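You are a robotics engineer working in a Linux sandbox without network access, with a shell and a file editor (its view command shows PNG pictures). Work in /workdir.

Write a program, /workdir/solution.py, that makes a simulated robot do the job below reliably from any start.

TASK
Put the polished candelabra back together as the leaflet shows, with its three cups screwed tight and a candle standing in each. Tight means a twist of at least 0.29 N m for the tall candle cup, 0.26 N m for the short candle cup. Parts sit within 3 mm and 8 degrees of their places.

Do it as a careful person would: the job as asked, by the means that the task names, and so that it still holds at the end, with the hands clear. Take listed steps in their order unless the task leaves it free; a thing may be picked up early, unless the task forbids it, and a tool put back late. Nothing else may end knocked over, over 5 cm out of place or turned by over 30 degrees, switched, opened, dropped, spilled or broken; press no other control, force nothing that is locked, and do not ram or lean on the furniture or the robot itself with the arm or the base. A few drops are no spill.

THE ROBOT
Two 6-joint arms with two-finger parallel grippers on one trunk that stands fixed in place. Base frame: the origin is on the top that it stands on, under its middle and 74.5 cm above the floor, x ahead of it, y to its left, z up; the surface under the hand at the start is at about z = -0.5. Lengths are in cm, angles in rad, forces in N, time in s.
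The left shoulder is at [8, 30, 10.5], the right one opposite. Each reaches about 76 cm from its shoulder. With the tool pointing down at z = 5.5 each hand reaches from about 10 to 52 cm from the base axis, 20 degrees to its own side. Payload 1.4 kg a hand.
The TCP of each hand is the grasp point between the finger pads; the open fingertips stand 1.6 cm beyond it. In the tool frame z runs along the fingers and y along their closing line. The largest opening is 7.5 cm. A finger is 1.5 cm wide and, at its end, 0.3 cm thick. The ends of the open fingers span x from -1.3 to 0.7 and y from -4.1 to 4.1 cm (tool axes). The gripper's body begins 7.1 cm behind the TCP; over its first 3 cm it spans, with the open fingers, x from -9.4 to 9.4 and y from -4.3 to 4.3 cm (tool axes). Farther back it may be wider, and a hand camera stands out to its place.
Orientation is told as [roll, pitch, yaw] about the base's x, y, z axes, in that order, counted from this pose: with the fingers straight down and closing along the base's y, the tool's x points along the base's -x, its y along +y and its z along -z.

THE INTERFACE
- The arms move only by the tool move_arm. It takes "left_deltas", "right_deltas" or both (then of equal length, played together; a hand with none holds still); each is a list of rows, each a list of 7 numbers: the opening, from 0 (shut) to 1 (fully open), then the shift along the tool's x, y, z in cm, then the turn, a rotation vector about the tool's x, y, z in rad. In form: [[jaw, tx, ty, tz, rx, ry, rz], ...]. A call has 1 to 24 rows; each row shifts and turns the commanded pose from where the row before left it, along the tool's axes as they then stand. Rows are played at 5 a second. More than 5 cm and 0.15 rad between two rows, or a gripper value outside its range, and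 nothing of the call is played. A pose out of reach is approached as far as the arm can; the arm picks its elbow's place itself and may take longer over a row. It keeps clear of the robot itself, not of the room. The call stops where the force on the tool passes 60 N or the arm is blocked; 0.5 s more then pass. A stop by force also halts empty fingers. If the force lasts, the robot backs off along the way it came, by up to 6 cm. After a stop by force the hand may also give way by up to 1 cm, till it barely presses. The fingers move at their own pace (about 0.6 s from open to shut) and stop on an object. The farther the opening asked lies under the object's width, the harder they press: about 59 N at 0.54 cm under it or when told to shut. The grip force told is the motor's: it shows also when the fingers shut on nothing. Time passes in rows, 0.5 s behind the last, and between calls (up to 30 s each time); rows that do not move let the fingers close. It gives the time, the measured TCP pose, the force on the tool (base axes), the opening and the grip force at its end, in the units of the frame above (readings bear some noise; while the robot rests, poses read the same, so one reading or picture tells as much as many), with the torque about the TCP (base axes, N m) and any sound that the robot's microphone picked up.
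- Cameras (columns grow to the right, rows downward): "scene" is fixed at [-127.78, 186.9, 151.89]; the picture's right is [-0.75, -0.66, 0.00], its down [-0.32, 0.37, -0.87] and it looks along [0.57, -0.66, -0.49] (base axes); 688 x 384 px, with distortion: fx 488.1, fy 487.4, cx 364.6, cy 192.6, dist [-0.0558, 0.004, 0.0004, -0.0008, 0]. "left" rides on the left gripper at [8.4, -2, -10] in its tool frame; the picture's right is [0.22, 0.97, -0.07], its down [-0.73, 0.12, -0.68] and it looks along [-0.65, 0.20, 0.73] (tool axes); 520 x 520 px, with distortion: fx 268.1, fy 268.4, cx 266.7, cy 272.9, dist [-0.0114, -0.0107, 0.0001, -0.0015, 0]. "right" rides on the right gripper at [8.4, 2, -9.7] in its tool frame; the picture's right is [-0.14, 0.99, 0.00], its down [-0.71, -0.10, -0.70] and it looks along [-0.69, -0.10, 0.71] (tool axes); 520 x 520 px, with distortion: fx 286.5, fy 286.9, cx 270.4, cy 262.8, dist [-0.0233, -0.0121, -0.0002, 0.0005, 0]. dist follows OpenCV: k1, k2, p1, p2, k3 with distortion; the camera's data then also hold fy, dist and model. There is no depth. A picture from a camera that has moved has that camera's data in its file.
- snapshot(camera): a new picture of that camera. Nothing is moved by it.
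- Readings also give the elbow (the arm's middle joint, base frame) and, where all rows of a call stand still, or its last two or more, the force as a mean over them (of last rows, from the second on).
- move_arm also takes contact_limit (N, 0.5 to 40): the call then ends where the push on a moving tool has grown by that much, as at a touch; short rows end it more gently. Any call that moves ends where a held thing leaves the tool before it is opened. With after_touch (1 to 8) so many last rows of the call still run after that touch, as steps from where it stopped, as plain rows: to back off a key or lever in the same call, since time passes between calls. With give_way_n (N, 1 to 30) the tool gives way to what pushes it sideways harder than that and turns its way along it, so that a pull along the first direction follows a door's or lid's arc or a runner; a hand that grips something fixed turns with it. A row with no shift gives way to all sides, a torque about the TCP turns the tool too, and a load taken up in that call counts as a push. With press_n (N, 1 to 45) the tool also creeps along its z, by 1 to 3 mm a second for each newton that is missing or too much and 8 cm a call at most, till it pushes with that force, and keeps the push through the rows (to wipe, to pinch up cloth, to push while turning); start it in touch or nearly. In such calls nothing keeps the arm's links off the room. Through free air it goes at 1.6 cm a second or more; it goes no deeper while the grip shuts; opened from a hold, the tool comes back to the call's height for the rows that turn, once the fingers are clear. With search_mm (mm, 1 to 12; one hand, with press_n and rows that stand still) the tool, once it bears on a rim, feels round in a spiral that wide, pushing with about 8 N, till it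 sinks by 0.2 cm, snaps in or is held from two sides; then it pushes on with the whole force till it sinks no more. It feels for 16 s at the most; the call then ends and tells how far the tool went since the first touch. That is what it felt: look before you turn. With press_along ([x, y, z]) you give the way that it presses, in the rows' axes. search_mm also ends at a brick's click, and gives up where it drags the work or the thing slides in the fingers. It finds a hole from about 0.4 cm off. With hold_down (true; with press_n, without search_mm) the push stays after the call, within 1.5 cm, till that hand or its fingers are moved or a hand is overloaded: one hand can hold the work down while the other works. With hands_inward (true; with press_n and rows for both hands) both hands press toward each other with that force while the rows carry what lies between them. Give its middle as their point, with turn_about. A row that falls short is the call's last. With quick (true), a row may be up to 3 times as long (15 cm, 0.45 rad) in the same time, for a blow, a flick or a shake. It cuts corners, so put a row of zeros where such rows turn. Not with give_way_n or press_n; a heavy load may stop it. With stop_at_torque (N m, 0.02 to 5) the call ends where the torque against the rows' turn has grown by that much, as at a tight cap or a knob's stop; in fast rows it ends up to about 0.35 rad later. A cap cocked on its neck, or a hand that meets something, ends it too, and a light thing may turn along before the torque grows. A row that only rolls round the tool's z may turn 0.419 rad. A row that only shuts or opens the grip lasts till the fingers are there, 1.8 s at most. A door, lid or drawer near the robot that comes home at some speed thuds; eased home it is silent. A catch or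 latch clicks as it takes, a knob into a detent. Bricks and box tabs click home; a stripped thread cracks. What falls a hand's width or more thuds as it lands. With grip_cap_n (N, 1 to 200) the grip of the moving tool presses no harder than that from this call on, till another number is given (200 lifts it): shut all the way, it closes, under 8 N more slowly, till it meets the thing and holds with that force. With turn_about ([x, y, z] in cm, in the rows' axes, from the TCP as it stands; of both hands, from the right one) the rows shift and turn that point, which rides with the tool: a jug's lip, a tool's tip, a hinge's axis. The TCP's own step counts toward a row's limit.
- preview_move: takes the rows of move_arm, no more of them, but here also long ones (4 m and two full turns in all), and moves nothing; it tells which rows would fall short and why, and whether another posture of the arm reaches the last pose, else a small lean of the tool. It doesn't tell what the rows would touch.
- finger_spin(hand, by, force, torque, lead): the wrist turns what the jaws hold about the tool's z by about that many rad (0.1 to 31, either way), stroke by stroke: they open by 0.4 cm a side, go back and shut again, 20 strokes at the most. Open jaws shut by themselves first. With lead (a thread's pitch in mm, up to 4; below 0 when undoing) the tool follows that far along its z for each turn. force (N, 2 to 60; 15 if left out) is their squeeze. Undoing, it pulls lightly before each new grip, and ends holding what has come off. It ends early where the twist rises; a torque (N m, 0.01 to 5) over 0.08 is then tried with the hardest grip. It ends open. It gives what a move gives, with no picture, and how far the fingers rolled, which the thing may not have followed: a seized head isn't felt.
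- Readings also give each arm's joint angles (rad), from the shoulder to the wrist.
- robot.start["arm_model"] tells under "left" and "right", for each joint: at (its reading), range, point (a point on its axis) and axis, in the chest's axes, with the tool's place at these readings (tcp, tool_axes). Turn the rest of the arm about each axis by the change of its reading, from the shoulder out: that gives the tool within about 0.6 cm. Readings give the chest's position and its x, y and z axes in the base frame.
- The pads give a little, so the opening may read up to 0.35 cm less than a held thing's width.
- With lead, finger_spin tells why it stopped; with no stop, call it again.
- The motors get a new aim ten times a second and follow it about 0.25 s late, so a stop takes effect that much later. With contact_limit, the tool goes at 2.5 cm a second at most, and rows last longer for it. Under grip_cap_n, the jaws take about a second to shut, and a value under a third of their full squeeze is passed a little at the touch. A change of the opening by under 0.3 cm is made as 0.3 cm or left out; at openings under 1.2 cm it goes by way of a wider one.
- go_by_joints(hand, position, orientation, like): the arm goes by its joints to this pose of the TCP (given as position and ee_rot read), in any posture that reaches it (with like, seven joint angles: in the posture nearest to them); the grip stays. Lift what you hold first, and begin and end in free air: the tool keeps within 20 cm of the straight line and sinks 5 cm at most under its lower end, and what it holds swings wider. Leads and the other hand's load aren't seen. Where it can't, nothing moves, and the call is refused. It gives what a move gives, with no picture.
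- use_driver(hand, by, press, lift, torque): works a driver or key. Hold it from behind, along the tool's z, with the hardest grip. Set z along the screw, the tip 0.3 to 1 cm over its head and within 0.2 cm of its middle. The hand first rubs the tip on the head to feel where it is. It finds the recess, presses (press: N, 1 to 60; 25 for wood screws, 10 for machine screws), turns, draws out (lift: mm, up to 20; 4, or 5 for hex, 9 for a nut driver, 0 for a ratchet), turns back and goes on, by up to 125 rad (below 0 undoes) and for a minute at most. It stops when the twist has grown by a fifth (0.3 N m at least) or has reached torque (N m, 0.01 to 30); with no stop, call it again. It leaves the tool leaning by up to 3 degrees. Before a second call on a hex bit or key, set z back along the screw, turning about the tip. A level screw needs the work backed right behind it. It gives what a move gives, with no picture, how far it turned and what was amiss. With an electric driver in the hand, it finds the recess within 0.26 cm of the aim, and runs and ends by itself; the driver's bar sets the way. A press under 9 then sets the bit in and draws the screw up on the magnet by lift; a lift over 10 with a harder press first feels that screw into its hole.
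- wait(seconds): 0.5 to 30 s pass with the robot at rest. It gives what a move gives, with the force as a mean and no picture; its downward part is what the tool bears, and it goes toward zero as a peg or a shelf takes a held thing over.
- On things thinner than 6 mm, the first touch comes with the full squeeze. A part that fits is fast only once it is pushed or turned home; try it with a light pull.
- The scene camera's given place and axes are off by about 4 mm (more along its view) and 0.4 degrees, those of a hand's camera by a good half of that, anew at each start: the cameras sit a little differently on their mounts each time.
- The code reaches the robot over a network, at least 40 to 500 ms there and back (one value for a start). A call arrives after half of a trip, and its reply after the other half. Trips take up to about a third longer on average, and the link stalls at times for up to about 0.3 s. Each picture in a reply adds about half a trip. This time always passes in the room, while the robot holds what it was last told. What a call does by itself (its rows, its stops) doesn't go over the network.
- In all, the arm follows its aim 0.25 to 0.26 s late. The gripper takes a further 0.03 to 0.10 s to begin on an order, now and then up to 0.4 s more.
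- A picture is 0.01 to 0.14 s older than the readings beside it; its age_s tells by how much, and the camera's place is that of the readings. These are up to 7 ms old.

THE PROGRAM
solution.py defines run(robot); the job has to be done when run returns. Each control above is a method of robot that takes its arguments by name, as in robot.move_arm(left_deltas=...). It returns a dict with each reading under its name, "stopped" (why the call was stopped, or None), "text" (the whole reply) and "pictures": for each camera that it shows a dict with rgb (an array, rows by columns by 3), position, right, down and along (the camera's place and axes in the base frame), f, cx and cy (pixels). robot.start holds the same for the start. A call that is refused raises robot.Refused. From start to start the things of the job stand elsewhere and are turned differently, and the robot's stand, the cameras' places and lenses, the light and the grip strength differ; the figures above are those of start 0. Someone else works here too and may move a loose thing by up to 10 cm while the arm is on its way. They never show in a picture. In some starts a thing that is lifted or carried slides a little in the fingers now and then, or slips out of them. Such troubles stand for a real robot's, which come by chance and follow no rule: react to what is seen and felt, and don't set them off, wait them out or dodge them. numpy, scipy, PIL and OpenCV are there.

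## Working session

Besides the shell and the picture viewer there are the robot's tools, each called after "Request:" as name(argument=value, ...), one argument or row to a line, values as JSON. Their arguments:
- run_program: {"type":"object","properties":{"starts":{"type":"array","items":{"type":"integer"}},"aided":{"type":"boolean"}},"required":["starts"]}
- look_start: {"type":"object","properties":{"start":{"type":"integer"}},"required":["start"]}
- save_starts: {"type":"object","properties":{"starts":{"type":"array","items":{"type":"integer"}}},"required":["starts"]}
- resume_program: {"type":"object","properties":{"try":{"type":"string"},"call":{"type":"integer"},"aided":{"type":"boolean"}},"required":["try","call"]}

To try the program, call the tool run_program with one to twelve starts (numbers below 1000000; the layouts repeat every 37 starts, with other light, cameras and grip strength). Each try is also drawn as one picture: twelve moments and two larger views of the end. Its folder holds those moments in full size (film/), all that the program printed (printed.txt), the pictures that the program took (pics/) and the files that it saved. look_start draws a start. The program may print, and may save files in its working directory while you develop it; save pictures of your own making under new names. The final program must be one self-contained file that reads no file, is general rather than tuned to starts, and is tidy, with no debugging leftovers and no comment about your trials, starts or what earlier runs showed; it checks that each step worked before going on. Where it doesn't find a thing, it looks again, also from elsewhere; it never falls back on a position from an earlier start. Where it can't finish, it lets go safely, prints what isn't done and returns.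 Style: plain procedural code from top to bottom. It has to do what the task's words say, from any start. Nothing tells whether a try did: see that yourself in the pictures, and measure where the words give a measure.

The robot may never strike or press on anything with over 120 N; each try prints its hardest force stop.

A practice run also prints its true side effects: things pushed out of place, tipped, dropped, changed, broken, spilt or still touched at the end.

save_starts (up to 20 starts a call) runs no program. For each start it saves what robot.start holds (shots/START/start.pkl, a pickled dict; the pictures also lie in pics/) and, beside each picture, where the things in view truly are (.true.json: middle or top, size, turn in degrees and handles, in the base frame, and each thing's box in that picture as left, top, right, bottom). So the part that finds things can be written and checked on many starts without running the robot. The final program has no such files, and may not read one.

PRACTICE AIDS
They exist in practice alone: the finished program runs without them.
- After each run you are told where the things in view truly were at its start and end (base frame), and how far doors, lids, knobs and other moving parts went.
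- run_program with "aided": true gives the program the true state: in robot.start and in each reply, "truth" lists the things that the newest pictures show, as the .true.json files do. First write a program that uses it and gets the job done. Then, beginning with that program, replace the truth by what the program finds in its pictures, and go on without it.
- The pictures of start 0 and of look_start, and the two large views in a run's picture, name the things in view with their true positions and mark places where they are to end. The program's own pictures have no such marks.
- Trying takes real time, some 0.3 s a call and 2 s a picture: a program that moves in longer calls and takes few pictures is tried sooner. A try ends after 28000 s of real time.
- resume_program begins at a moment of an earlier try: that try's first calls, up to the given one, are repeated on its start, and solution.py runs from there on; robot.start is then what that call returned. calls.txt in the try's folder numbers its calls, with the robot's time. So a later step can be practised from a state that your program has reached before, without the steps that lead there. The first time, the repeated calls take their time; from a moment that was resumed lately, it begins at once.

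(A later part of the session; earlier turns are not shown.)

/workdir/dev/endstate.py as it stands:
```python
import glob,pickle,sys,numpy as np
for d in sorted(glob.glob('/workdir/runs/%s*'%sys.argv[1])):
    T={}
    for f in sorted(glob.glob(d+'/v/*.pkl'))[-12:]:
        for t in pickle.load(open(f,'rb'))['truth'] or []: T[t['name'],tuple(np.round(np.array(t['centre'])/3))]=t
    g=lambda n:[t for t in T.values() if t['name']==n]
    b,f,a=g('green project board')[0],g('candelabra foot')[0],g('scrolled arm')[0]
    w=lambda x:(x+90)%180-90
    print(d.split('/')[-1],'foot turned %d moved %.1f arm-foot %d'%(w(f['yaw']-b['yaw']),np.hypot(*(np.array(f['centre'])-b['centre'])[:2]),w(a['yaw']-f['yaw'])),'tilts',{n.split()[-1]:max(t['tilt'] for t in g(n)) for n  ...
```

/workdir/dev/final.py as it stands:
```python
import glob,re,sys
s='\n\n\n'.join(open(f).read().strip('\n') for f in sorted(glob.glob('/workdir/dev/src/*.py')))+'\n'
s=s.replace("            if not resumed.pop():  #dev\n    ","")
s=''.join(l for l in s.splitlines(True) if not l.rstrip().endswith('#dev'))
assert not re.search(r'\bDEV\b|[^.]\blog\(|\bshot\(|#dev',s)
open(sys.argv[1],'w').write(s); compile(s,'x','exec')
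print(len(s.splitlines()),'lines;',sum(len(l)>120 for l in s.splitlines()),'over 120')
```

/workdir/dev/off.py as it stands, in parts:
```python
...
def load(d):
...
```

```bash
cd /workdir/dev; python3 final.py ../solution.py; export OMP_NUM_THREADS=1; for d in ../runs/036*; do echo $d; grep -h "TURNBACK" $d/log.txt | cut -c1-230; done; python3 endstate.py 036
```

```text
2108 lines; 0 over 120
../runs/036_start167
[726 997s c139] TURNBACK left -12.6 deg rating -0.3 [0.95 0.15 1.   5.   0.   0.3  0.  ]  TRUE left cup [37.4, 4.8, 12.8] y-60.0 t0 arm [35.7, -3.5, 10.6] y78.0 t0 foot [35.7, -3.4, 6.2] y-103.0 t0
[738 1016s c140] TURNBACK turned lag [ 0.34 -0.13 -0.36] F [ 2.3 -2.1  1.2] T [ 0.21  0.03 -0.19] w 4.72 g 56
[743 1020s c140] TURNBACK after -0.7  TRUE left cup [35.7, 4.9, 12.8] y-48.0 t0 arm [35.7, -3.5, 10.6] y90.0 t0 foot [35.7, -3.5, 6.2] y-91.0 t0
../runs/036_start172
[686 887s c90] TURNBACK left -13.7 deg rating -0.3 [0.95 0.15 1.   5.   0.   0.7  0.  ]  TRUE left cup [40.3, 6.9, 12.9] y-74.0 t0 arm [37.2, -0.9, 10.7] y-111.0 t0 foot [37.3, -0.9, 6.4] y-110.0 t0
[697 903s c90] TURNBACK turned lag [ 0.03 -0.05 -0.09] F [-0.2  1.7  1.3] T [-0.3   0.04 -0.39] w 4.82 g 57
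[702 906s c91] TURNBACK after -1.7  TRUE left cup [38.4, 7.2, 12.9] y-64.0 t0 arm [36.8, -1.0, 10.7] y-101.0 t0 foot [36.8, -1.0, 6.4] y-100.0 t0
../runs/036_start196
[824 1110s c119] TURNBACK right -3.5 deg rating -0.3 [0.95 0.15 1.   5.   0.   0.3  0.  ]  TRUE right cup [31.7, -2.9, 13.0] y-94.0 t0 arm [32.8, 5.7, 10.7] y-97.0 t0 foot [32.7, 5.7, 6.2] y-96.0 t0
[835 1127s c120] TURNBACK turned lag [-0.29 -0.34  0.05] F [-1.9  1.1  3.4] T [-0.17 -0.34 -0.2 ] w 4.96 g 57
[840 1131s c120] TURNBACK after -1.6  TRUE right cup [31.9, -3.1, 13.0] y-92.0 t0 arm [32.8, 5.6, 10.7] y-96.0 t0 foot [32.8, 5.6, 6.2] y-95.0 t0
../runs/036_start197
[675 1026s c86] TURNBACK left -4.2 deg rating -0.3 [0.95 0.15 1.   5.   0.   0.3  0.  ]  TRUE left cup [34.9, 9.0, 13.0] y-80.0 t0 arm [35.7, 0.4, 10.7] y-85.0 t0 foot [35.6, 0.4, 6.3] y-85.0 t0
[683 1042s c86] TURNBACK turned lag [ 0.1  -0.1  -0.02] F [ 0.   2.5 -0.1] T [-0.23  0.01 -0.23] w 4.92 g 60
[688 1046s c87] TURNBACK after -2.1  TRUE left cup [34.4, 8.9, 13.0] y-78.0 t0 arm [35.5, 0.4, 10.7] y-83.0 t0 foot [35.5, 0.4, 6.3] y-82.0 t0
../runs/036_start198
[668 932s c94] TURNBACK left -13.2 deg rating -0.4 [0.95 0.15 1.   5.   0.   0.3  0.  ]  TRUE left cup [35.5, 18.6, 12.6] y171.0 t0 arm [34.6, 10.4, 10.4] y-96.0 t0 foot [34.6, 10.4, 6.2] y-98.0 t0
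[678 948s c95] TURNBACK turned lag [0.   0.06 0.09] F [ 0.5  0.4 -0.8] T [-0.16  0.04 -0.37] w 4.59 g 58
[683 952s c95] TURNBACK after -2.9  TRUE left cup [33.3, 18.3, 12.6] y-178.0 t0 arm [34.0, 10.1, 10.4] y-85.0 t0 foot [34.0, 10.2, 6.2] y-87.0 t0
../runs/036_start199
[737 1226s c87] TURNBACK left -8.7 deg rating -0.3 [0.95 0.15 1.   5.   0.   0.7  0.  ]  TRUE left cup [35.3, 11.0, 12.9] y-93.0 t0 arm [35.5, 2.4, 10.7] y91.0 t0 foot [35.5, 2.5, 6.3] y-89.0 t0
[746 1244s c88] TURNBACK turned lag [ 0.29 -0.05  0.17] F [0.5 3.1 2.7] T [-0.24  0.1  -0.22] w 4.79 g 53
[751 1249s c88] TURNBACK after -5.1  TRUE left cup [34.5, 11.0, 12.9] y-90.0 t0 arm [35.3, 2.5, 10.7] y95.0 t0 foot [35.2, 2.5, 6.3] y-86.0 t0
../runs/036_start200
[673 886s c90] TURNBACK left -19.1 deg rating -0.3 [0.95 0.15 1.   5.   0.   1.4  0.  ]  TRUE left cup [41.1, 7.9, 12.6] y-154.0 t0 arm [37.4, 0.2, 10.4] y64.0 t0 foot [37.5, 0.2, 6.0] y-115.0 t0
[684 902s c90] TURNBACK turned lag [-0.04 -0.16 -0.07] F [-0.4  1.8  1. ] T [-0.07  0.05 -0.26] w 4.77 g 49
[689 906s c91] TURNBACK after -2.6  TRUE left cup [38.4, 8.5, 12.6] y-139.0 t0 arm [36.9, 0.1, 10.4] y80.0 t0 foot [36.9, 0.1, 6.0] y-100.0 t0
[883 1144s c101] TURNBACK right -7.9 deg rating -0.4 [0.95 0.15 1.   5.   0.   0.4  0.  ]  TRUE right cup [34.4, -7.6, 12.6] y-85.0 t0 arm [36.6, 0.6, 10.4] y75.0 t0 foot [36.6, 0.6, 6.0] y-104.0 t0
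[891 1157s c101] TURNBACK turned lag [-0.13 -0.16 -0.  ] F [-2.1 -0.4  0. ] T [ 0.   -0.05 -0.2 ] w 4.86 g 52
[896 1161s c102] TURNBACK after -2.1  TRUE right cup [35.2, -8.0, 12.6] y-80.0 t0 arm [36.7, 0.4, 10.4] y80.0 t0 foot [36.7, 0.4, 6.0] y-99.0 t0
../runs/036_start201
[716 937s c85] TURNBACK left -15.0 deg rating -0.4 [0.95 0.15 1.   5.   0.   0.7  0.  ]  TRUE left cup [35.3, 3.8, 12.7] y140.0 t0 arm [33.1, -4.2, 10.6] y74.0 t0 foot [33.1, -4.2, 6.3] y-106.0 t0
[725 952s c86] TURNBACK turned lag [ 0.   -0.07  0.14] F [1.1 2.6 3.1] T [-0.23  0.1  -0.36] w 4.66 g 50
[730 956s c86] TURNBACK after -2.0  TRUE left cup [33.4, 3.9, 12.7] y153.0 t0 arm [32.9, -4.4, 10.6] y87.0 t0 foot [32.8, -4.4, 6.3] y-94.0 t0
../runs/036_start202
[793 1323s c140] TURNBACK left -5.4 deg rating -0.4 [0.95 0.15 1.   5.   0.   0.4  0.  ]  TRUE left cup [33.6, 43.0, 13.4] y-104.0 t0 arm [33.0, 34.3, 11.1] y86.0 t0 foot [33.0, 34.2, 6.7] y-94.0 t0
[803 1343s c141] TURNBACK turned lag [-0.01 -0.2  -0.07] F [0.1 2.9 4.8] T [-0.62  0.3  -0.57] w 5.01 g 59
[808 1348s c141] TURNBACK after -2.6  TRUE left cup [32.9, 43.0, 13.4] y-101.0 t0 arm [32.7, 34.3, 11.1] y89.0 t0 foot [32.8, 34.3, 6.7] y-92.0 t0
[1109 1789s c163] TURNBACK right -5.3 deg rating -0.3 [0.95 0.15 1.   5.   0.   1.1  0.  ]  TRUE right cup [32.1, 25.5, 13.4] y-81.0 t0 arm [32.6, 34.2, 11.1] y86.0 t0 foot [32.6, 34.1, 6.7] y-94.0 t0
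[1118 1805s c164] TURNBACK turned lag [ 0.28 -0.17  0.14] F [-2.7 -6.   0.8] T [ 0.17 -0.27 -0.12] w 4.86 g 59
[1123 1810s c164] TURNBACK after -1.0  TRUE right cup [33.0, 25.4, 13.4] y-77.0 t0 arm [32.9, 34.1, 11.1] y91.0 t0 foot [32.9, 34.1, 6.7] y-90.0 t0
../runs/036_start203
[620 792s c93] TURNBACK left -16.4 deg rating -0.4 [0.95 0.15 1.   5.   0.   1.3  0.  ]  TRUE left cup [36.4, 9.1, 11.8] y138.0 t0 arm [33.7, 1.3, 9.7] y70.0 t0 foot [33.7, 1.3, 5.4] y-110.0 t0
[632 808s c94] TURNBACK turned lag [-0.17 -0.14 -0.06] F [0.  1.5 0.1] T [-0.06  0.1  -0.25] w 4.76 g 54
[637 812s c94] TURNBACK after -1.2  TRUE left cup [33.9, 9.4, 11.8] y153.0 t0 arm [33.2, 1.1, 9.7] y85.0 t0 foot [33.2, 1.1, 5.4] y-95.0 t0
../runs/036_start204
[692 890s c79] TURNBACK left -9.1 deg rating -0.3 [0.95 0.15 1.   5.   0.   1.4  0.  ]  TRUE left cup [37.2, 5.1, 12.8] y-56.0 t0 arm [35.7, -3.2, 10.6] y80.0 t0 foot [35.7, -3.2, 6.2] y-100.0 t0
[702 906s c79] TURNBACK turned lag [-0.19 -0.11 -0.05] F [0.  1.6 0.1] T [-0.12  0.01 -0.26] w 4.83 g 57
[707 909s c80] TURNBACK after -1.7  TRUE left cup [35.9, 5.1, 12.8] y-48.0 t0 arm [35.5, -3.3, 10.6] y87.0 t0 foot [35.5, -3.4, 6.2] y-92.0 t0
[938 1205s c102] TURNBACK right -6.4 deg rating -0.4 [0.95 0.15 1.   5.   0.   0.4  0.  ]  TRUE right cup [34.0, -11.5, 12.8] y3.0 t0 arm [35.0, -3.2, 10.6] y83.0 t0 foot [35.0, -3.2, 6.2] y-97.0 t0
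[950 1221s c103] TURNBACK turned lag [-0.01 -0.13 -0.2 ] F [-1.7 -0.3 -0.2] T [ 0.03  0.   -0.27] w 4.83 g 57
[955 1225s c103] TURNBACK after -2.0  TRUE right cup [34.8, -11.8, 12.8] y8.0 t0 arm [35.2, -3.4, 10.6] y87.0 t0 foot [35.2, -3.4, 6.2] y-92.0 t0
../runs/036_start205
[652 992s c81] TURNBACK left -12.1 deg rating -0.4 [0.95 0.15 1.   5.   0.   0.7  0.  ]  TRUE left cup [39.5, 3.3, 11.9] y82.0 t0 arm [36.2, -4.2, 9.7] y66.0 t0 foot [36.2, -4.2, 5.5] y-117.0 t0
[663 1010s c81] TURNBACK turned lag [ 0.01  0.02 -0.09] F [0.3 0.9 1.6] T [-0.1   0.07 -0.31] w 4.71 g 57
[668 1014s c82] TURNBACK after -1.9  TRUE left cup [37.9, 3.6, 11.9] y92.0 t0 arm [35.9, -4.4, 9.7] y76.0 t0 foot [35.9, -4.3, 5.5] y-107.0 t0
036_start167 foot turned -2 moved 0.4 arm-foot 1 tilts {'stem': 0, 'arm': 0, 'pan': 0, 'cup': 0, 'candle': 0}
036_start172 foot turned -1 moved 0.5 arm-foot -1 tilts {'stem': 0, 'arm': 0, 'pan': 0, 'cup': 0, 'candle': 0}
036_start196 foot turned -2 moved 0.4 arm-foot -1 tilts {'stem': 0, 'arm': 0, 'pan': 0, 'cup': 0, 'candle': 0}
036_start197 foot turned -2 moved 0.3 arm-foot -1 tilts {'stem': 0, 'arm': 0, 'pan': 0, 'cup': 0, 'candle': 0}
036_start198 foot turned -3 moved 0.9 arm-foot 2 tilts {'stem': 0, 'arm': 0, 'pan': 0, 'cup': 0, 'candle': 0}
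036_start199 foot turned -2 moved 0.4 arm-foot 1 tilts {'stem': 0, 'arm': 0, 'pan': 0, 'cup': 0, 'candle': 0}
036_start200 foot turned -2 moved 0.6 arm-foot -1 tilts {'stem': 0, 'arm': 0, 'pan': 0, 'cup': 0, 'candle': 0}
036_start201 foot turned -1 moved 0.5 arm-foot 1 tilts {'stem': 0, 'arm': 0, 'pan': 0, 'cup': 0, 'candle': 0}
036_start202 foot turned -1 moved 0.4 arm-foot 1 tilts {'stem': 0, 'arm': 0, 'pan': 0, 'cup': 0, 'candle': 0}
036_start203 foot turned -1 moved 0.4 arm-foot 0 tilts {'stem': 0, 'arm': 0, 'pan': 0, 'cup': 0, 'candle': 0}
036_start204 foot turned -2 moved 0.1 arm-foot -1 tilts {'stem': 0, 'arm': 0, 'pan': 0, 'cup': 0, 'candle': 0}
036_start205 foot turned -4 moved 0.2 arm-foot 2 tilts {'stem': 0, 'arm': 0, 'pan': 0, 'cup': 0, 'candle': 0}
```

```bash
cd /workdir; ls start0 start0/pics pics | head -40; python3 - <<'E'
import cv2,numpy as np
a=cv2.imread('/workdir/start0/pics/000_scene.png'); l=cv2.imread('/workdir/start0/pics/000_left.png'); r=cv2.imread('/workdir/start0/pics/000_right.png')
print(a.shape,l.shape)
a=cv2.resize(a,(1040,int(a.shape[0]*1040/a.shape[1])),interpolation=cv2.INTER_CUBIC)
cv2.imwrite('/tmp/s0.png',np.vstack([a,np.hstack([cv2.resize(l,(520,520)),cv2.resize(r,(520,520))])]))
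E
f=$(ls shots/0/pics/*scene*.true.json | head -1); python3 -c "
import json,sys
j=json.load(open('$f'))
print(type(j), j.keys() if isinstance(j,dict) else '')
for t in (j if isinstance(j,list) else j['things'])[:14]: print(t)
" | cut -c1-330
```

```text
pics:

start0:
pics

start0/pics:
000_left.json
000_left.png
000_right.json
000_right.png
000_scene.json
000_scene.png
(384, 688, 3) (520, 520, 3)
<class 'dict'> dict_keys(['time_s', 'things'])
{'name': 'turned stem', 'centre': [19.9, 1.2, 3.2], 'size': [3.6, 3.4, 5.6], 'yaw': -64.0, 'tilt': 0, 'foot_top_z': [0.4, 6.0], 'box': [378, 210, 384, 221]}
{'name': 'scrolled arm', 'centre': [48.1, 20.7, 1.5], 'size': [19.4, 5.0, 2.6], 'yaw': -94.0, 'tilt': 0, 'foot_top_z': [0.2, 2.8], 'box': [309, 208, 336, 223]}
{'name': 'short striped candle', 'centre': [41.3, -16.0, 6.0], 'size': [2.0, 2.0, 11.3], 'yaw': -115.0, 'tilt': 0, 'foot_top_z': [0.4, 11.7], 'box': [371, 180, 373, 194]}
{'name': 'drip pan', 'centre': [30.3, 27.2, 0.9], 'size': [4.9, 4.9, 1.1], 'yaw': 72.0, 'tilt': 0, 'foot_top_z': [0.4, 1.5], 'box': [332, 228, 341, 234]}
{'name': 'short striped candle', 'centre': [41.1, -21.1, 6.0], 'size': [2.0, 2.0, 11.3], 'yaw': -28.0, 'tilt': 0, 'foot_top_z': [0.4, 11.7], 'box': [376, 179, 380, 191]}
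{'name': 'drip pan', 'centre': [46.5, -10.6, 0.9], 'size': [4.9, 4.9, 1.1], 'yaw': 120.0, 'tilt': 0, 'foot_top_z': [0.4, 1.5], 'box': [357, 193, 364, 198]}
{'name': 'short striped candle', 'centre': [40.8, -26.3, 6.0], 'size': [2.0, 2.0, 11.3], 'yaw': -98.0, 'tilt': 0, 'foot_top_z': [0.4, 11.7], 'box': [381, 174, 385, 188]}
{'name': 'tall candle cup', 'centre': [19.8, -22.2, 2.9], 'size': [4.7, 4.5, 5.1], 'yaw': -26.0, 'tilt': 0, 'foot_top_z': [0.4, 5.5], 'box': [402, 196, 409, 205]}
{'name': 'short candle cup', 'centre': [28.5, -32.5, 0.9], 'size': [3.0, 2.9, 3.8], 'yaw': 149.0, 'tilt': 87, 'foot_top_z': [-0.6, 2.4], 'box': [401, 190, 408, 195]}
{'name': 'green project board', 'centre': [32.9, 3.3, 1.1], 'size': [65.8, 32.0, 3.1], 'yaw': -93.0, 'tilt': 0, 'foot_top_z': [-0.5, 2.6], 'box': [301, 186, 416, 249]}
{'name': 'candelabra foot', 'centre': [32.9, 3.3, 5.9], 'size': [10.5, 10.5, 11.0], 'yaw': -93.0, 'tilt': 0, 'foot_top_z': [0.4, 11.4], 'box': [360, 197, 374, 218]}
{'name': 'candelabra leaflet', 'centre': [60.9, 1.9, 12.8], 'size': [42.0, 19.3, 26.5], 'yaw': -93.0, 'tilt': 0, 'foot_top_z': [-0.5, 26.1], 'box': [293, 147, 364, 216]}
{'name': 'yellow t-shirt', 'centre': [20.2, -54.2, 1.7], 'corners': [[20.1, -63.7, 1.2], [31.0, -51.6, 0.6], [15.3, -42.3, 0.1], [9.1, -55.4, 1.0]], 'top_z': 6.0, 'own_corners': [[15.1, -56.3, -0.2], [20.7, -53.6, -0.3], [23.2, -60.5, -0.4], [16.4, -42.5, -0.3]], 'lies_open': 0.22, 'neck': [25.0, -50.9, -0.3], 'box': [418, 173, 
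```

View /tmp/s0.png

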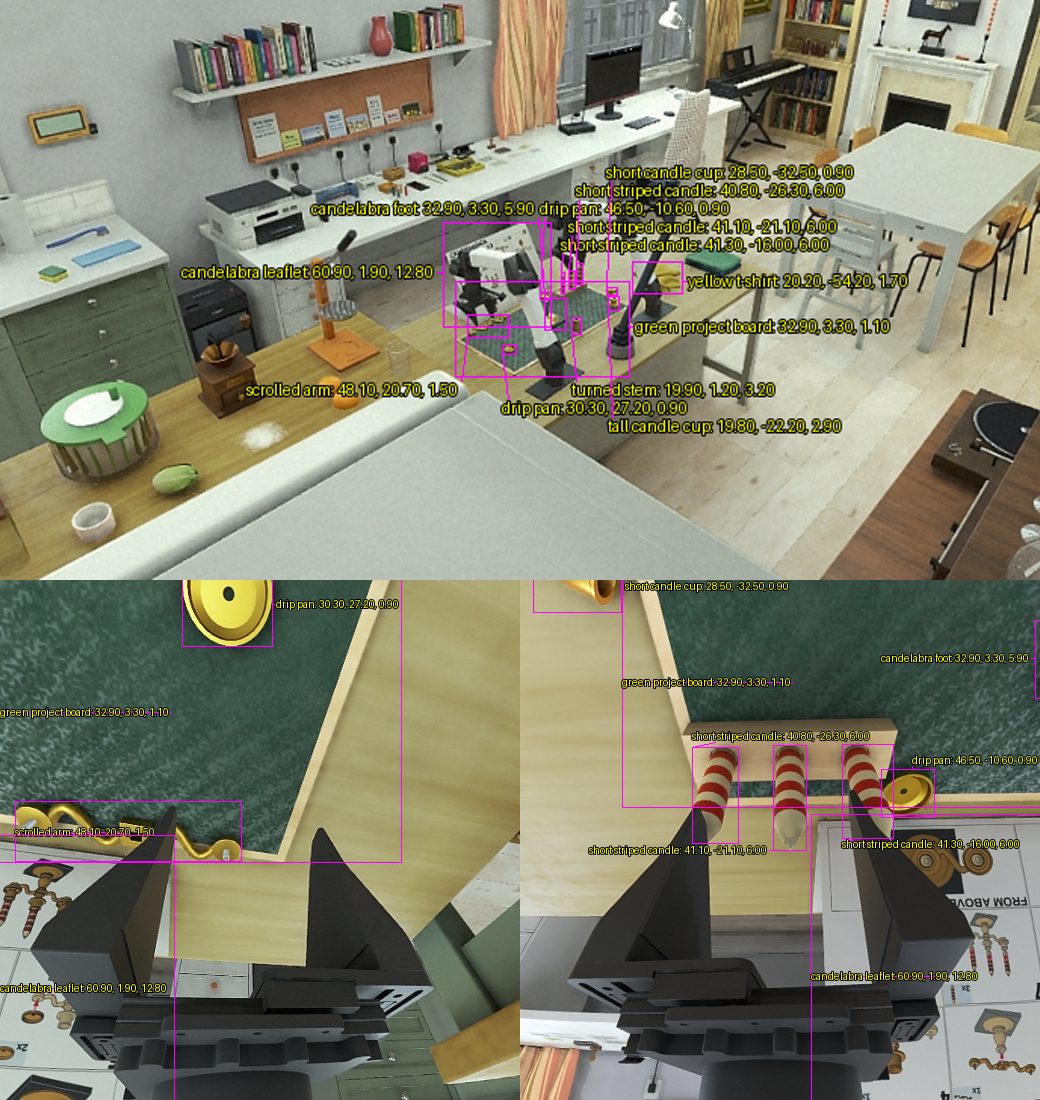

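```bash
cd /workdir/dev; cat > yaws3.py <<'E'
import glob,pickle,sys,numpy as np
np.set_printoptions(precision=1,suppress=True,linewidth=200)
w=lambda x:(x+90)%180-90
hd=lambda t:np.degrees(np.arctan2(t['R'][1,0],t['R'][0,0]))
for d in sorted(sum([glob.glob('/workdir/runs/%s*'%a) for a in sys.argv[1:]],[])):
    S={};T={};O=[];E=[]
    for f in sorted(glob.glob(d+'/v/*.pkl')):
        v=pickle.load(open(f,'rb')); th=v['things']
        if 'arm' not in v['mounted']: continue
        k='loose' if 'tall cup' not in v['mounted'] else 'screw' if v['tag']=='tall cup' else 'fast'
        s=w(hd(th['arm'])-hd(th['foot']))
        if s not in S.setdefault(k,[]): S[k].append(s)
        g=lambda n:[t for t in v['truth'] or [] if t['name']==n]
        F,A,P=g('candelabra foot'),g('scrolled arm'),[t for t in g('drip pan') if t['centre'][2]>9]
        if F and A:
            T.setdefault(k,set()).add((F[0]['yaw'],A[0]['yaw']))
            if k=='fast': O.append(np.subtract(A[0]['centre'],F[0]['centre'])[:2])
        if F and len(P)==2 and 'right cup' in v['mounted']:
            e=np.subtract(P[0]['centre'],P[1]['centre']); E.append(w(np.degrees(np.arctan2(e[1],e[0]))-F[0]['yaw']))
    print(d[-12:],*['%s seen %4.1f±%.1f true %4.1f |'%(k,np.median(S[k]),np.std(S[k]),np.mean([w(a-f) for f,a in T.get(k,[(0,np.nan)])])) for k in S],'pans %.1f'%np.mean(E),'hub off mm',10*np.mean(O,0),'screw',np.array(S['screw']))
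E
OMP_NUM_THREADS=1 python3 yaws3.py 034 036
```

```text
034_start118 loose seen -0.0±0.0 true -1.0 | screw seen -0.3±0.1 true -1.3 | fast seen -1.5±0.4 true -1.8 | pans -1.7 hub off mm [0.6 0.1] screw [-0.1 -0.1 -0.2 -0.4 -0.4 -0.5]
034_start121 loose seen -0.0±0.0 true -0.5 | screw seen  0.3±0.3 true  0.0 | fast seen -0.9±0.5 true -0.4 | pans -0.3 hub off mm [-0.2  0. ] screw [-0.1 -0.2  0.2  0.4  0.4  0.4]
034_start124 loose seen  0.0±0.0 true  1.0 | screw seen -0.0±0.0 true  0.5 | fast seen  0.2±0.1 true  0.6 | pans 0.8 hub off mm [-0. -0.] screw [-0.  -0.   0.  -0.1 -0.1 -0. ]
034_start148 loose seen -0.0±0.0 true  0.0 | screw seen -0.1±0.1 true  0.0 | fast seen -0.4±0.1 true -0.4 | pans -0.8 hub off mm [0.4 0.3] screw [-0.  -0.1 -0.1 -0.2 -0.2 -0.2]
034_start154 loose seen  0.0±0.0 true  0.5 | screw seen -0.2±0.1 true  0.2 | fast seen -0.5±0.2 true  0.0 | pans -0.2 hub off mm [0.3 0.9] screw [-0.1 -0.1 -0.2 -0.2 -0.2 -0.2 -0.3]
034_start160 loose seen  0.0±0.0 true  1.0 | screw seen  0.0±0.0 true  0.5 | fast seen -0.6±0.2 true -0.3 | pans 0.2 hub off mm [-0.   0.3] screw [ 0.1  0.   0.  -0.   0.1  0.1]
034_start163 loose seen -0.0±0.0 true  1.0 | screw seen  0.1±0.1 true  0.5 | fast seen  0.2±0.2 true  0.1 | pans 0.3 hub off mm [-0.1  0. ] screw [0.  0.1 0.  0.1 0.1 0.2]
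034_start164 loose seen  0.4±0.2 true  2.0 | screw seen  0.6±0.2 true  2.7 | fast seen  1.0±0.9 true  3.0 | pans 3.1 hub off mm [-0.2  0. ] screw [0.6 0.6 0.6 0.6 0.9 0.9]
034_start165 loose seen -0.0±0.0 true  1.0 | screw seen -0.0±0.1 true  1.0 | fast seen  0.3±0.2 true  0.9 | pans 1.3 hub off mm [-0.  0.] screw [-0.  -0.   0.1 -0.1 -0.1  0.   0.1]
034_start166 loose seen  0.3±0.1 true  1.0 | screw seen  0.6±0.1 true  1.0 | fast seen  0.9±0.1 true  1.3 | pans 1.6 hub off mm [0.  0.5] screw [0.3 0.5 0.6 0.7 0.7 0.7]
034_start167 loose seen -0.1±0.0 true  1.0 | screw seen -0.0±0.0 true  0.7 | fast seen  1.0±0.3 true  0.9 | pans 1.1 hub off mm [0.  0.4] screw [-0.  -0.  -0.   0.   0.   0.1]
034_start168 loose seen -0.0±0.0 true  1.0 | screw seen -0.0±0.0 true  0.5 | fast seen -0.5±0.4 true  0.8 | pans 1.0 hub off mm [ 0.5 -0.2] screw [-0.1 -0.  -0.1 -0.  -0.  -0.1]
036_start167 loose seen  0.0±0.0 true  1.0 | screw seen  0.0±0.0 true  0.7 | fast seen  0.3±0.1 true  1.0 | pans 0.7 hub off mm [-0.  -0.3] screw [-0.1 -0.   0.   0.   0.1  0.1]
036_start172 loose seen -0.3±0.2 true -1.0 | screw seen -0.6±0.1 true -1.0 | fast seen -1.2±0.1 true -1.0 | pans -1.0 hub off mm [-0.5 -0.7] screw [-0.4 -0.4 -0.5 -0.6 -0.7 -0.7]
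036_start196 loose seen  0.1±0.0 true  0.5 | screw seen  0.1±0.1 true -0.5 | fast seen -0.7±0.2 true -1.0 | pans -0.7 hub off mm [0.3 0.2] screw [0.1 0.1 0.2 0.2 0.1 0.1 0. ]
036_start197 loose seen -0.1±0.0 true  1.0 | screw seen  0.1±0.1 true  0.5 | fast seen -0.1±0.2 true -0.5 | pans -0.6 hub off mm [0. 0.] screw [-0.1 -0.   0.1  0.1  0.1  0.1]
036_start198 loose seen -0.1±0.1 true  0.0 | screw seen -0.2±0.2 true  1.2 | fast seen  1.5±0.4 true  2.2 | pans 1.9 hub off mm [ 0.3 -0.2] screw [-0.2 -0.2 -0.2 -0.2 -0.2 -0.1  0.2]
036_start199 loose seen -0.2±0.1 true  0.5 | screw seen -0.1±0.1 true  1.0 | fast seen  0.5±0.1 true  1.1 | pans 1.1 hub off mm [ 0.4 -0.6] screw [-0.1 -0.2 -0.3 -0.2 -0.   0.   0.1]
036_start200 loose seen -0.3±0.1 true  0.0 | screw seen -0.3±0.0 true  0.0 | fast seen -0.3±0.3 true -0.3 | pans -0.4 hub off mm [-0.4  0. ] screw [-0.3 -0.3 -0.3 -0.3 -0.3 -0.4]
036_start201 loose seen -0.1±0.1 true  1.0 | screw seen -0.1±0.3 true  0.4 | fast seen -0.1±0.2 true  0.2 | pans -0.1 hub off mm [0.6 0.4] screw [-0.1 -0.1  0.   0.1  0.1 -0.1 -0.8]
036_start202 loose seen -0.0±0.0 true  1.0 | screw seen -0.0±0.1 true  1.0 | fast seen -0.1±0.1 true  0.5 | pans 0.6 hub off mm [-0.3  0.1] screw [-0.1 -0.1 -0.1  0.1  0.1  0.2]
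036_start203 loose seen -0.0±0.0 true  0.0 | screw seen -0.1±0.1 true  0.0 | fast seen -0.2±0.1 true -0.1 | pans 0.4 hub off mm [-0.   0.3] screw [-0.1 -0.1 -0.1 -0.1  0.1  0. ]
036_start204 loose seen -0.3±0.1 true  0.0 | screw seen -0.4±0.0 true -0.3 | fast seen -0.5±0.1 true -0.5 | pans -1.1 hub off mm [0.3 0.2] screw [-0.4 -0.4 -0.3 -0.4 -0.4 -0.3]
036_start205 loose seen -0.1±0.1 true  0.0 | screw seen -0.2±0.1 true  1.3 | fast seen  0.3±0.2 true  2.9 | pans 1.9 hub off mm [ 0.  -0.1] screw [-0.3 -0.2 -0.1 -0.2 -0.1 -0.1]
```

```bash
cd /workdir/dev; sed -n 20,80p off.py | grep -n "^def " ; grep -A14 "^def state" off.py; grep -A10 "^def getview\|^def view" off.py; cat > /tmp/y4.py <<'E'
import glob,pickle,sys,numpy as np
for d in sys.argv[1:]:
    o=[]
    for f in sorted(glob.glob('/workdir/runs/'+d+'/v/*.pkl')):
        v=pickle.load(open(f,'rb'))
        if v['tag'] not in('tall cup','arm') or 'arm' not in v['mounted']: continue
        g=lambda n:[t['yaw'] for t in v['truth'] or [] if t['name']==n]
        o.append('%d%s%s:%s/%s'%(v['call'],v['hand'][0],'*'*('tall cup' in v['mounted']),*[x[0] if x else '.' for x in (g('candelabra foot'),g('scrolled arm'))]))
    print(d,*o)
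E
python3 /tmp/y4.py 036_start198 036_start205 034_start164 034_start118;  awk '/SAVE before screwing tall cup/,/SAVE before left pan/' ../runs/036_start205/log.txt | grep -E "stroke|screw plan" | tail -5 | cut -c1-260
```

```text
2:def addgrid(im,xr,yr,ppc,gridstep=1,lab=2):
12:def tile(ims,cols,out='/tmp/a.png'):
17:def overlay(v,things,centre,half,sz=300,others=()):
27:def near_views(V,c,n=4):
31:def loadv(d,ns=None):
42:def moves(d):
48:def label(im,s):
51:def truth_in(b,T):
55:def loadall(d):
59:def state(run,call):
def state(run,call):
    s=pickle.load(open('/workdir/runs/%s/state_%d.pkl'%(run,call),'rb')); THINGS.clear(); MOUNTED.clear()
    for k in s: globals().setdefault(k,{}).update(s[k])
def log(*a): print(*a)
def diff(a, b): return '%s %s' % (a['p'] - b['p'], np.degrees(turn_vector(a['R'] @ b['R'].T)).round(1))
def rss():
def at_view(run,n):
    v=loadv(run,[n])[0]; THINGS.clear(); THINGS.update(v['things']); HELD.update(v['held']); MOUNTED.clear(); MOUNTED.update(v['mounted'])
    for h in SIDE: ARM[h].update(v['arm'][h])
    return v
DEV={}
def jl(r,a,b):
    for m in moves(r):
        if a<=m[0]<=b and m[1]=='move_arm':
--
def state(run,call,f=state): f(run,call); upgrade()
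def at_view(run,n,f=at_view): v=f(run,n); upgrade(); return v
036_start198 133l:-85.0/-85.0 134r:-85.0/-85.0 139l:-85.0/-85.0 143l:-85.0/-85.0 148l:-85.0/-85.0 154l:-85.0/-85.0 155r:-85.0/-85.0 158l:-85.0/-85.0 159r:-85.0/-85.0 168l:-85.0/-85.0 169r:-85.0/-85.0 182r*:-85.0/-85.0 184r*:-85.0/-85.0 188l*:-85.0/-84.0 189r*:-85.0/-84.0 264l*:-85.0/-84.0 265r*:-85.0/-84.0 284l*:-86.0/-84.0 285r*:-86.0/-84.0 303l*:-87.0/-85.0 304r*:-87.0/-85.0 323l*:-87.0/-85.0 324r*:-87.0/-85.0
036_start205 136l:-103.0/77.0 137r:-103.0/77.0 142r:-103.0/77.0 145r:-103.0/77.0 150r:-103.0/77.0 155r:-103.0/77.0 156l:-103.0/77.0 159r:-103.0/77.0 160l:-103.0/77.0 162r:-103.0/77.0 163l:-103.0/77.0 176r:-103.0/77.0 177l:-103.0/77.0 190r*:-103.0/77.0 193r*:-103.0/77.0 199l*:-103.0/78.0 200r*:-103.0/78.0 276l*:-103.0/78.0 277r*:-103.0/78.0 323l*:-105.0/78.0 324r*:-105.0/78.0 349l*:-105.0/78.0 350r*:-105.0/78.0
034_start164 138l:-92.0/90.0 139r:-92.0/90.0 144l:-92.0/90.0 148l:-92.0/90.0 154l:-92.0/90.0 159l:-92.0/90.0 160r:-92.0/90.0 163l:-92.0/90.0 164r:-92.0/90.0 177l:-92.0/90.0 178r:-92.0/90.0 192l*:-92.0/90.0 196l*:-92.0/90.0 201l*:-92.0/90.0 202r*:-92.0/90.0 279l*:-92.0/90.0 280r*:-92.0/90.0 329l*:-93.0/90.0 330r*:-93.0/90.0 350l*:-96.0/87.0 351r*:-96.0/87.0
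034_start118 142l:-85.0/-86.0 143r:-85.0/-86.0 148l:-85.0/-86.0 153l:-85.0/-86.0 161l:-85.0/-86.0 165l:-85.0/-86.0 166r:-85.0/-86.0 169l:-85.0/-86.0 170r:-85.0/-86.0 179l:-85.0/-86.0 180r:-85.0/-86.0 186l:-85.0/-86.0 191l:-85.0/-86.0 195l:-85.0/-86.0 200l:-85.0/-86.0 201r:-85.0/-86.0 204l:-85.0/-86.0 205r:-85.0/-86.0 218l:-85.0/-86.0 219r:-85.0/-86.0 232r*:-85.0/-85.0 235r*:-85.0/-85.0 239l*:-85.0/-87.0 240r*:-85.0/-87.0 320l*:-86.0/-88.0 321r*:-86.0/-88.0 350l*:-86.0/-88.0 351r*:-86.0/-88.0 371l*:-86.0/-88.0 372r*:-86.0/-88.0
[273 439s c47]   stroke 2.30 of 2.27 [0.06 0.   0.08 0.01 0.01 0.   0.03 0.05 0.03 0.04]  [-1.2  1.   0.5] T [-0.01  0.02  0.03] w 2.77 g 57 | helper  [-0.11 -0.07 -0.12] F [0.3 0.2 0.2]
[289 460s c48]   stroke 2.28 of 2.27 [0.04 0.07 0.04 0.03 0.04 0.03 0.08 0.01 0.05]  [-1.7 -3.8  0.5] T [0.11 0.32 0.05] w 2.82 g 57 | helper  [-0.16 -0.02 -0.08] F [1.  1.  0.6]
[303 481s c48]   stroke 2.30 of 2.27 [ 0.04  0.03  0.03  0.01  0.04 -0.01  0.04  0.    0.02]  [-2.7 -4.  -0.2] T [0.07 0.19 0.01] w 2.77 g 57 | helper  [-0.15  0.01 -0.06] F [1.4 3.7 0.1]
[320 505s c48]   stroke 1.78 of 2.27 [0.05 0.03 0.05 0.07 0.14 0.25 0.55 0.42 0.45 0.58 0.63]  [-4.8 -3.7  0.3] T [-0.06 -0.3   0.62] w 2.77 g 57 | helper  [-0.12  0.07 -0.03] F [-0.8  2.9  0. ]
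[342 534s c49]   stroke 0.62 of 2.27 [0.22 0.47 0.28 0.25 0.35 0.33 0.33 0.28 0.23 0.2  0.56 0.39 0.59 0.65]  [ 2.9 -3.7 -0.3] T [0.08 0.1  0.65] w 2.71 g 49 | helper  [-0.19  0.06 -0.12] F [-2.8  1.1  2. ]
```

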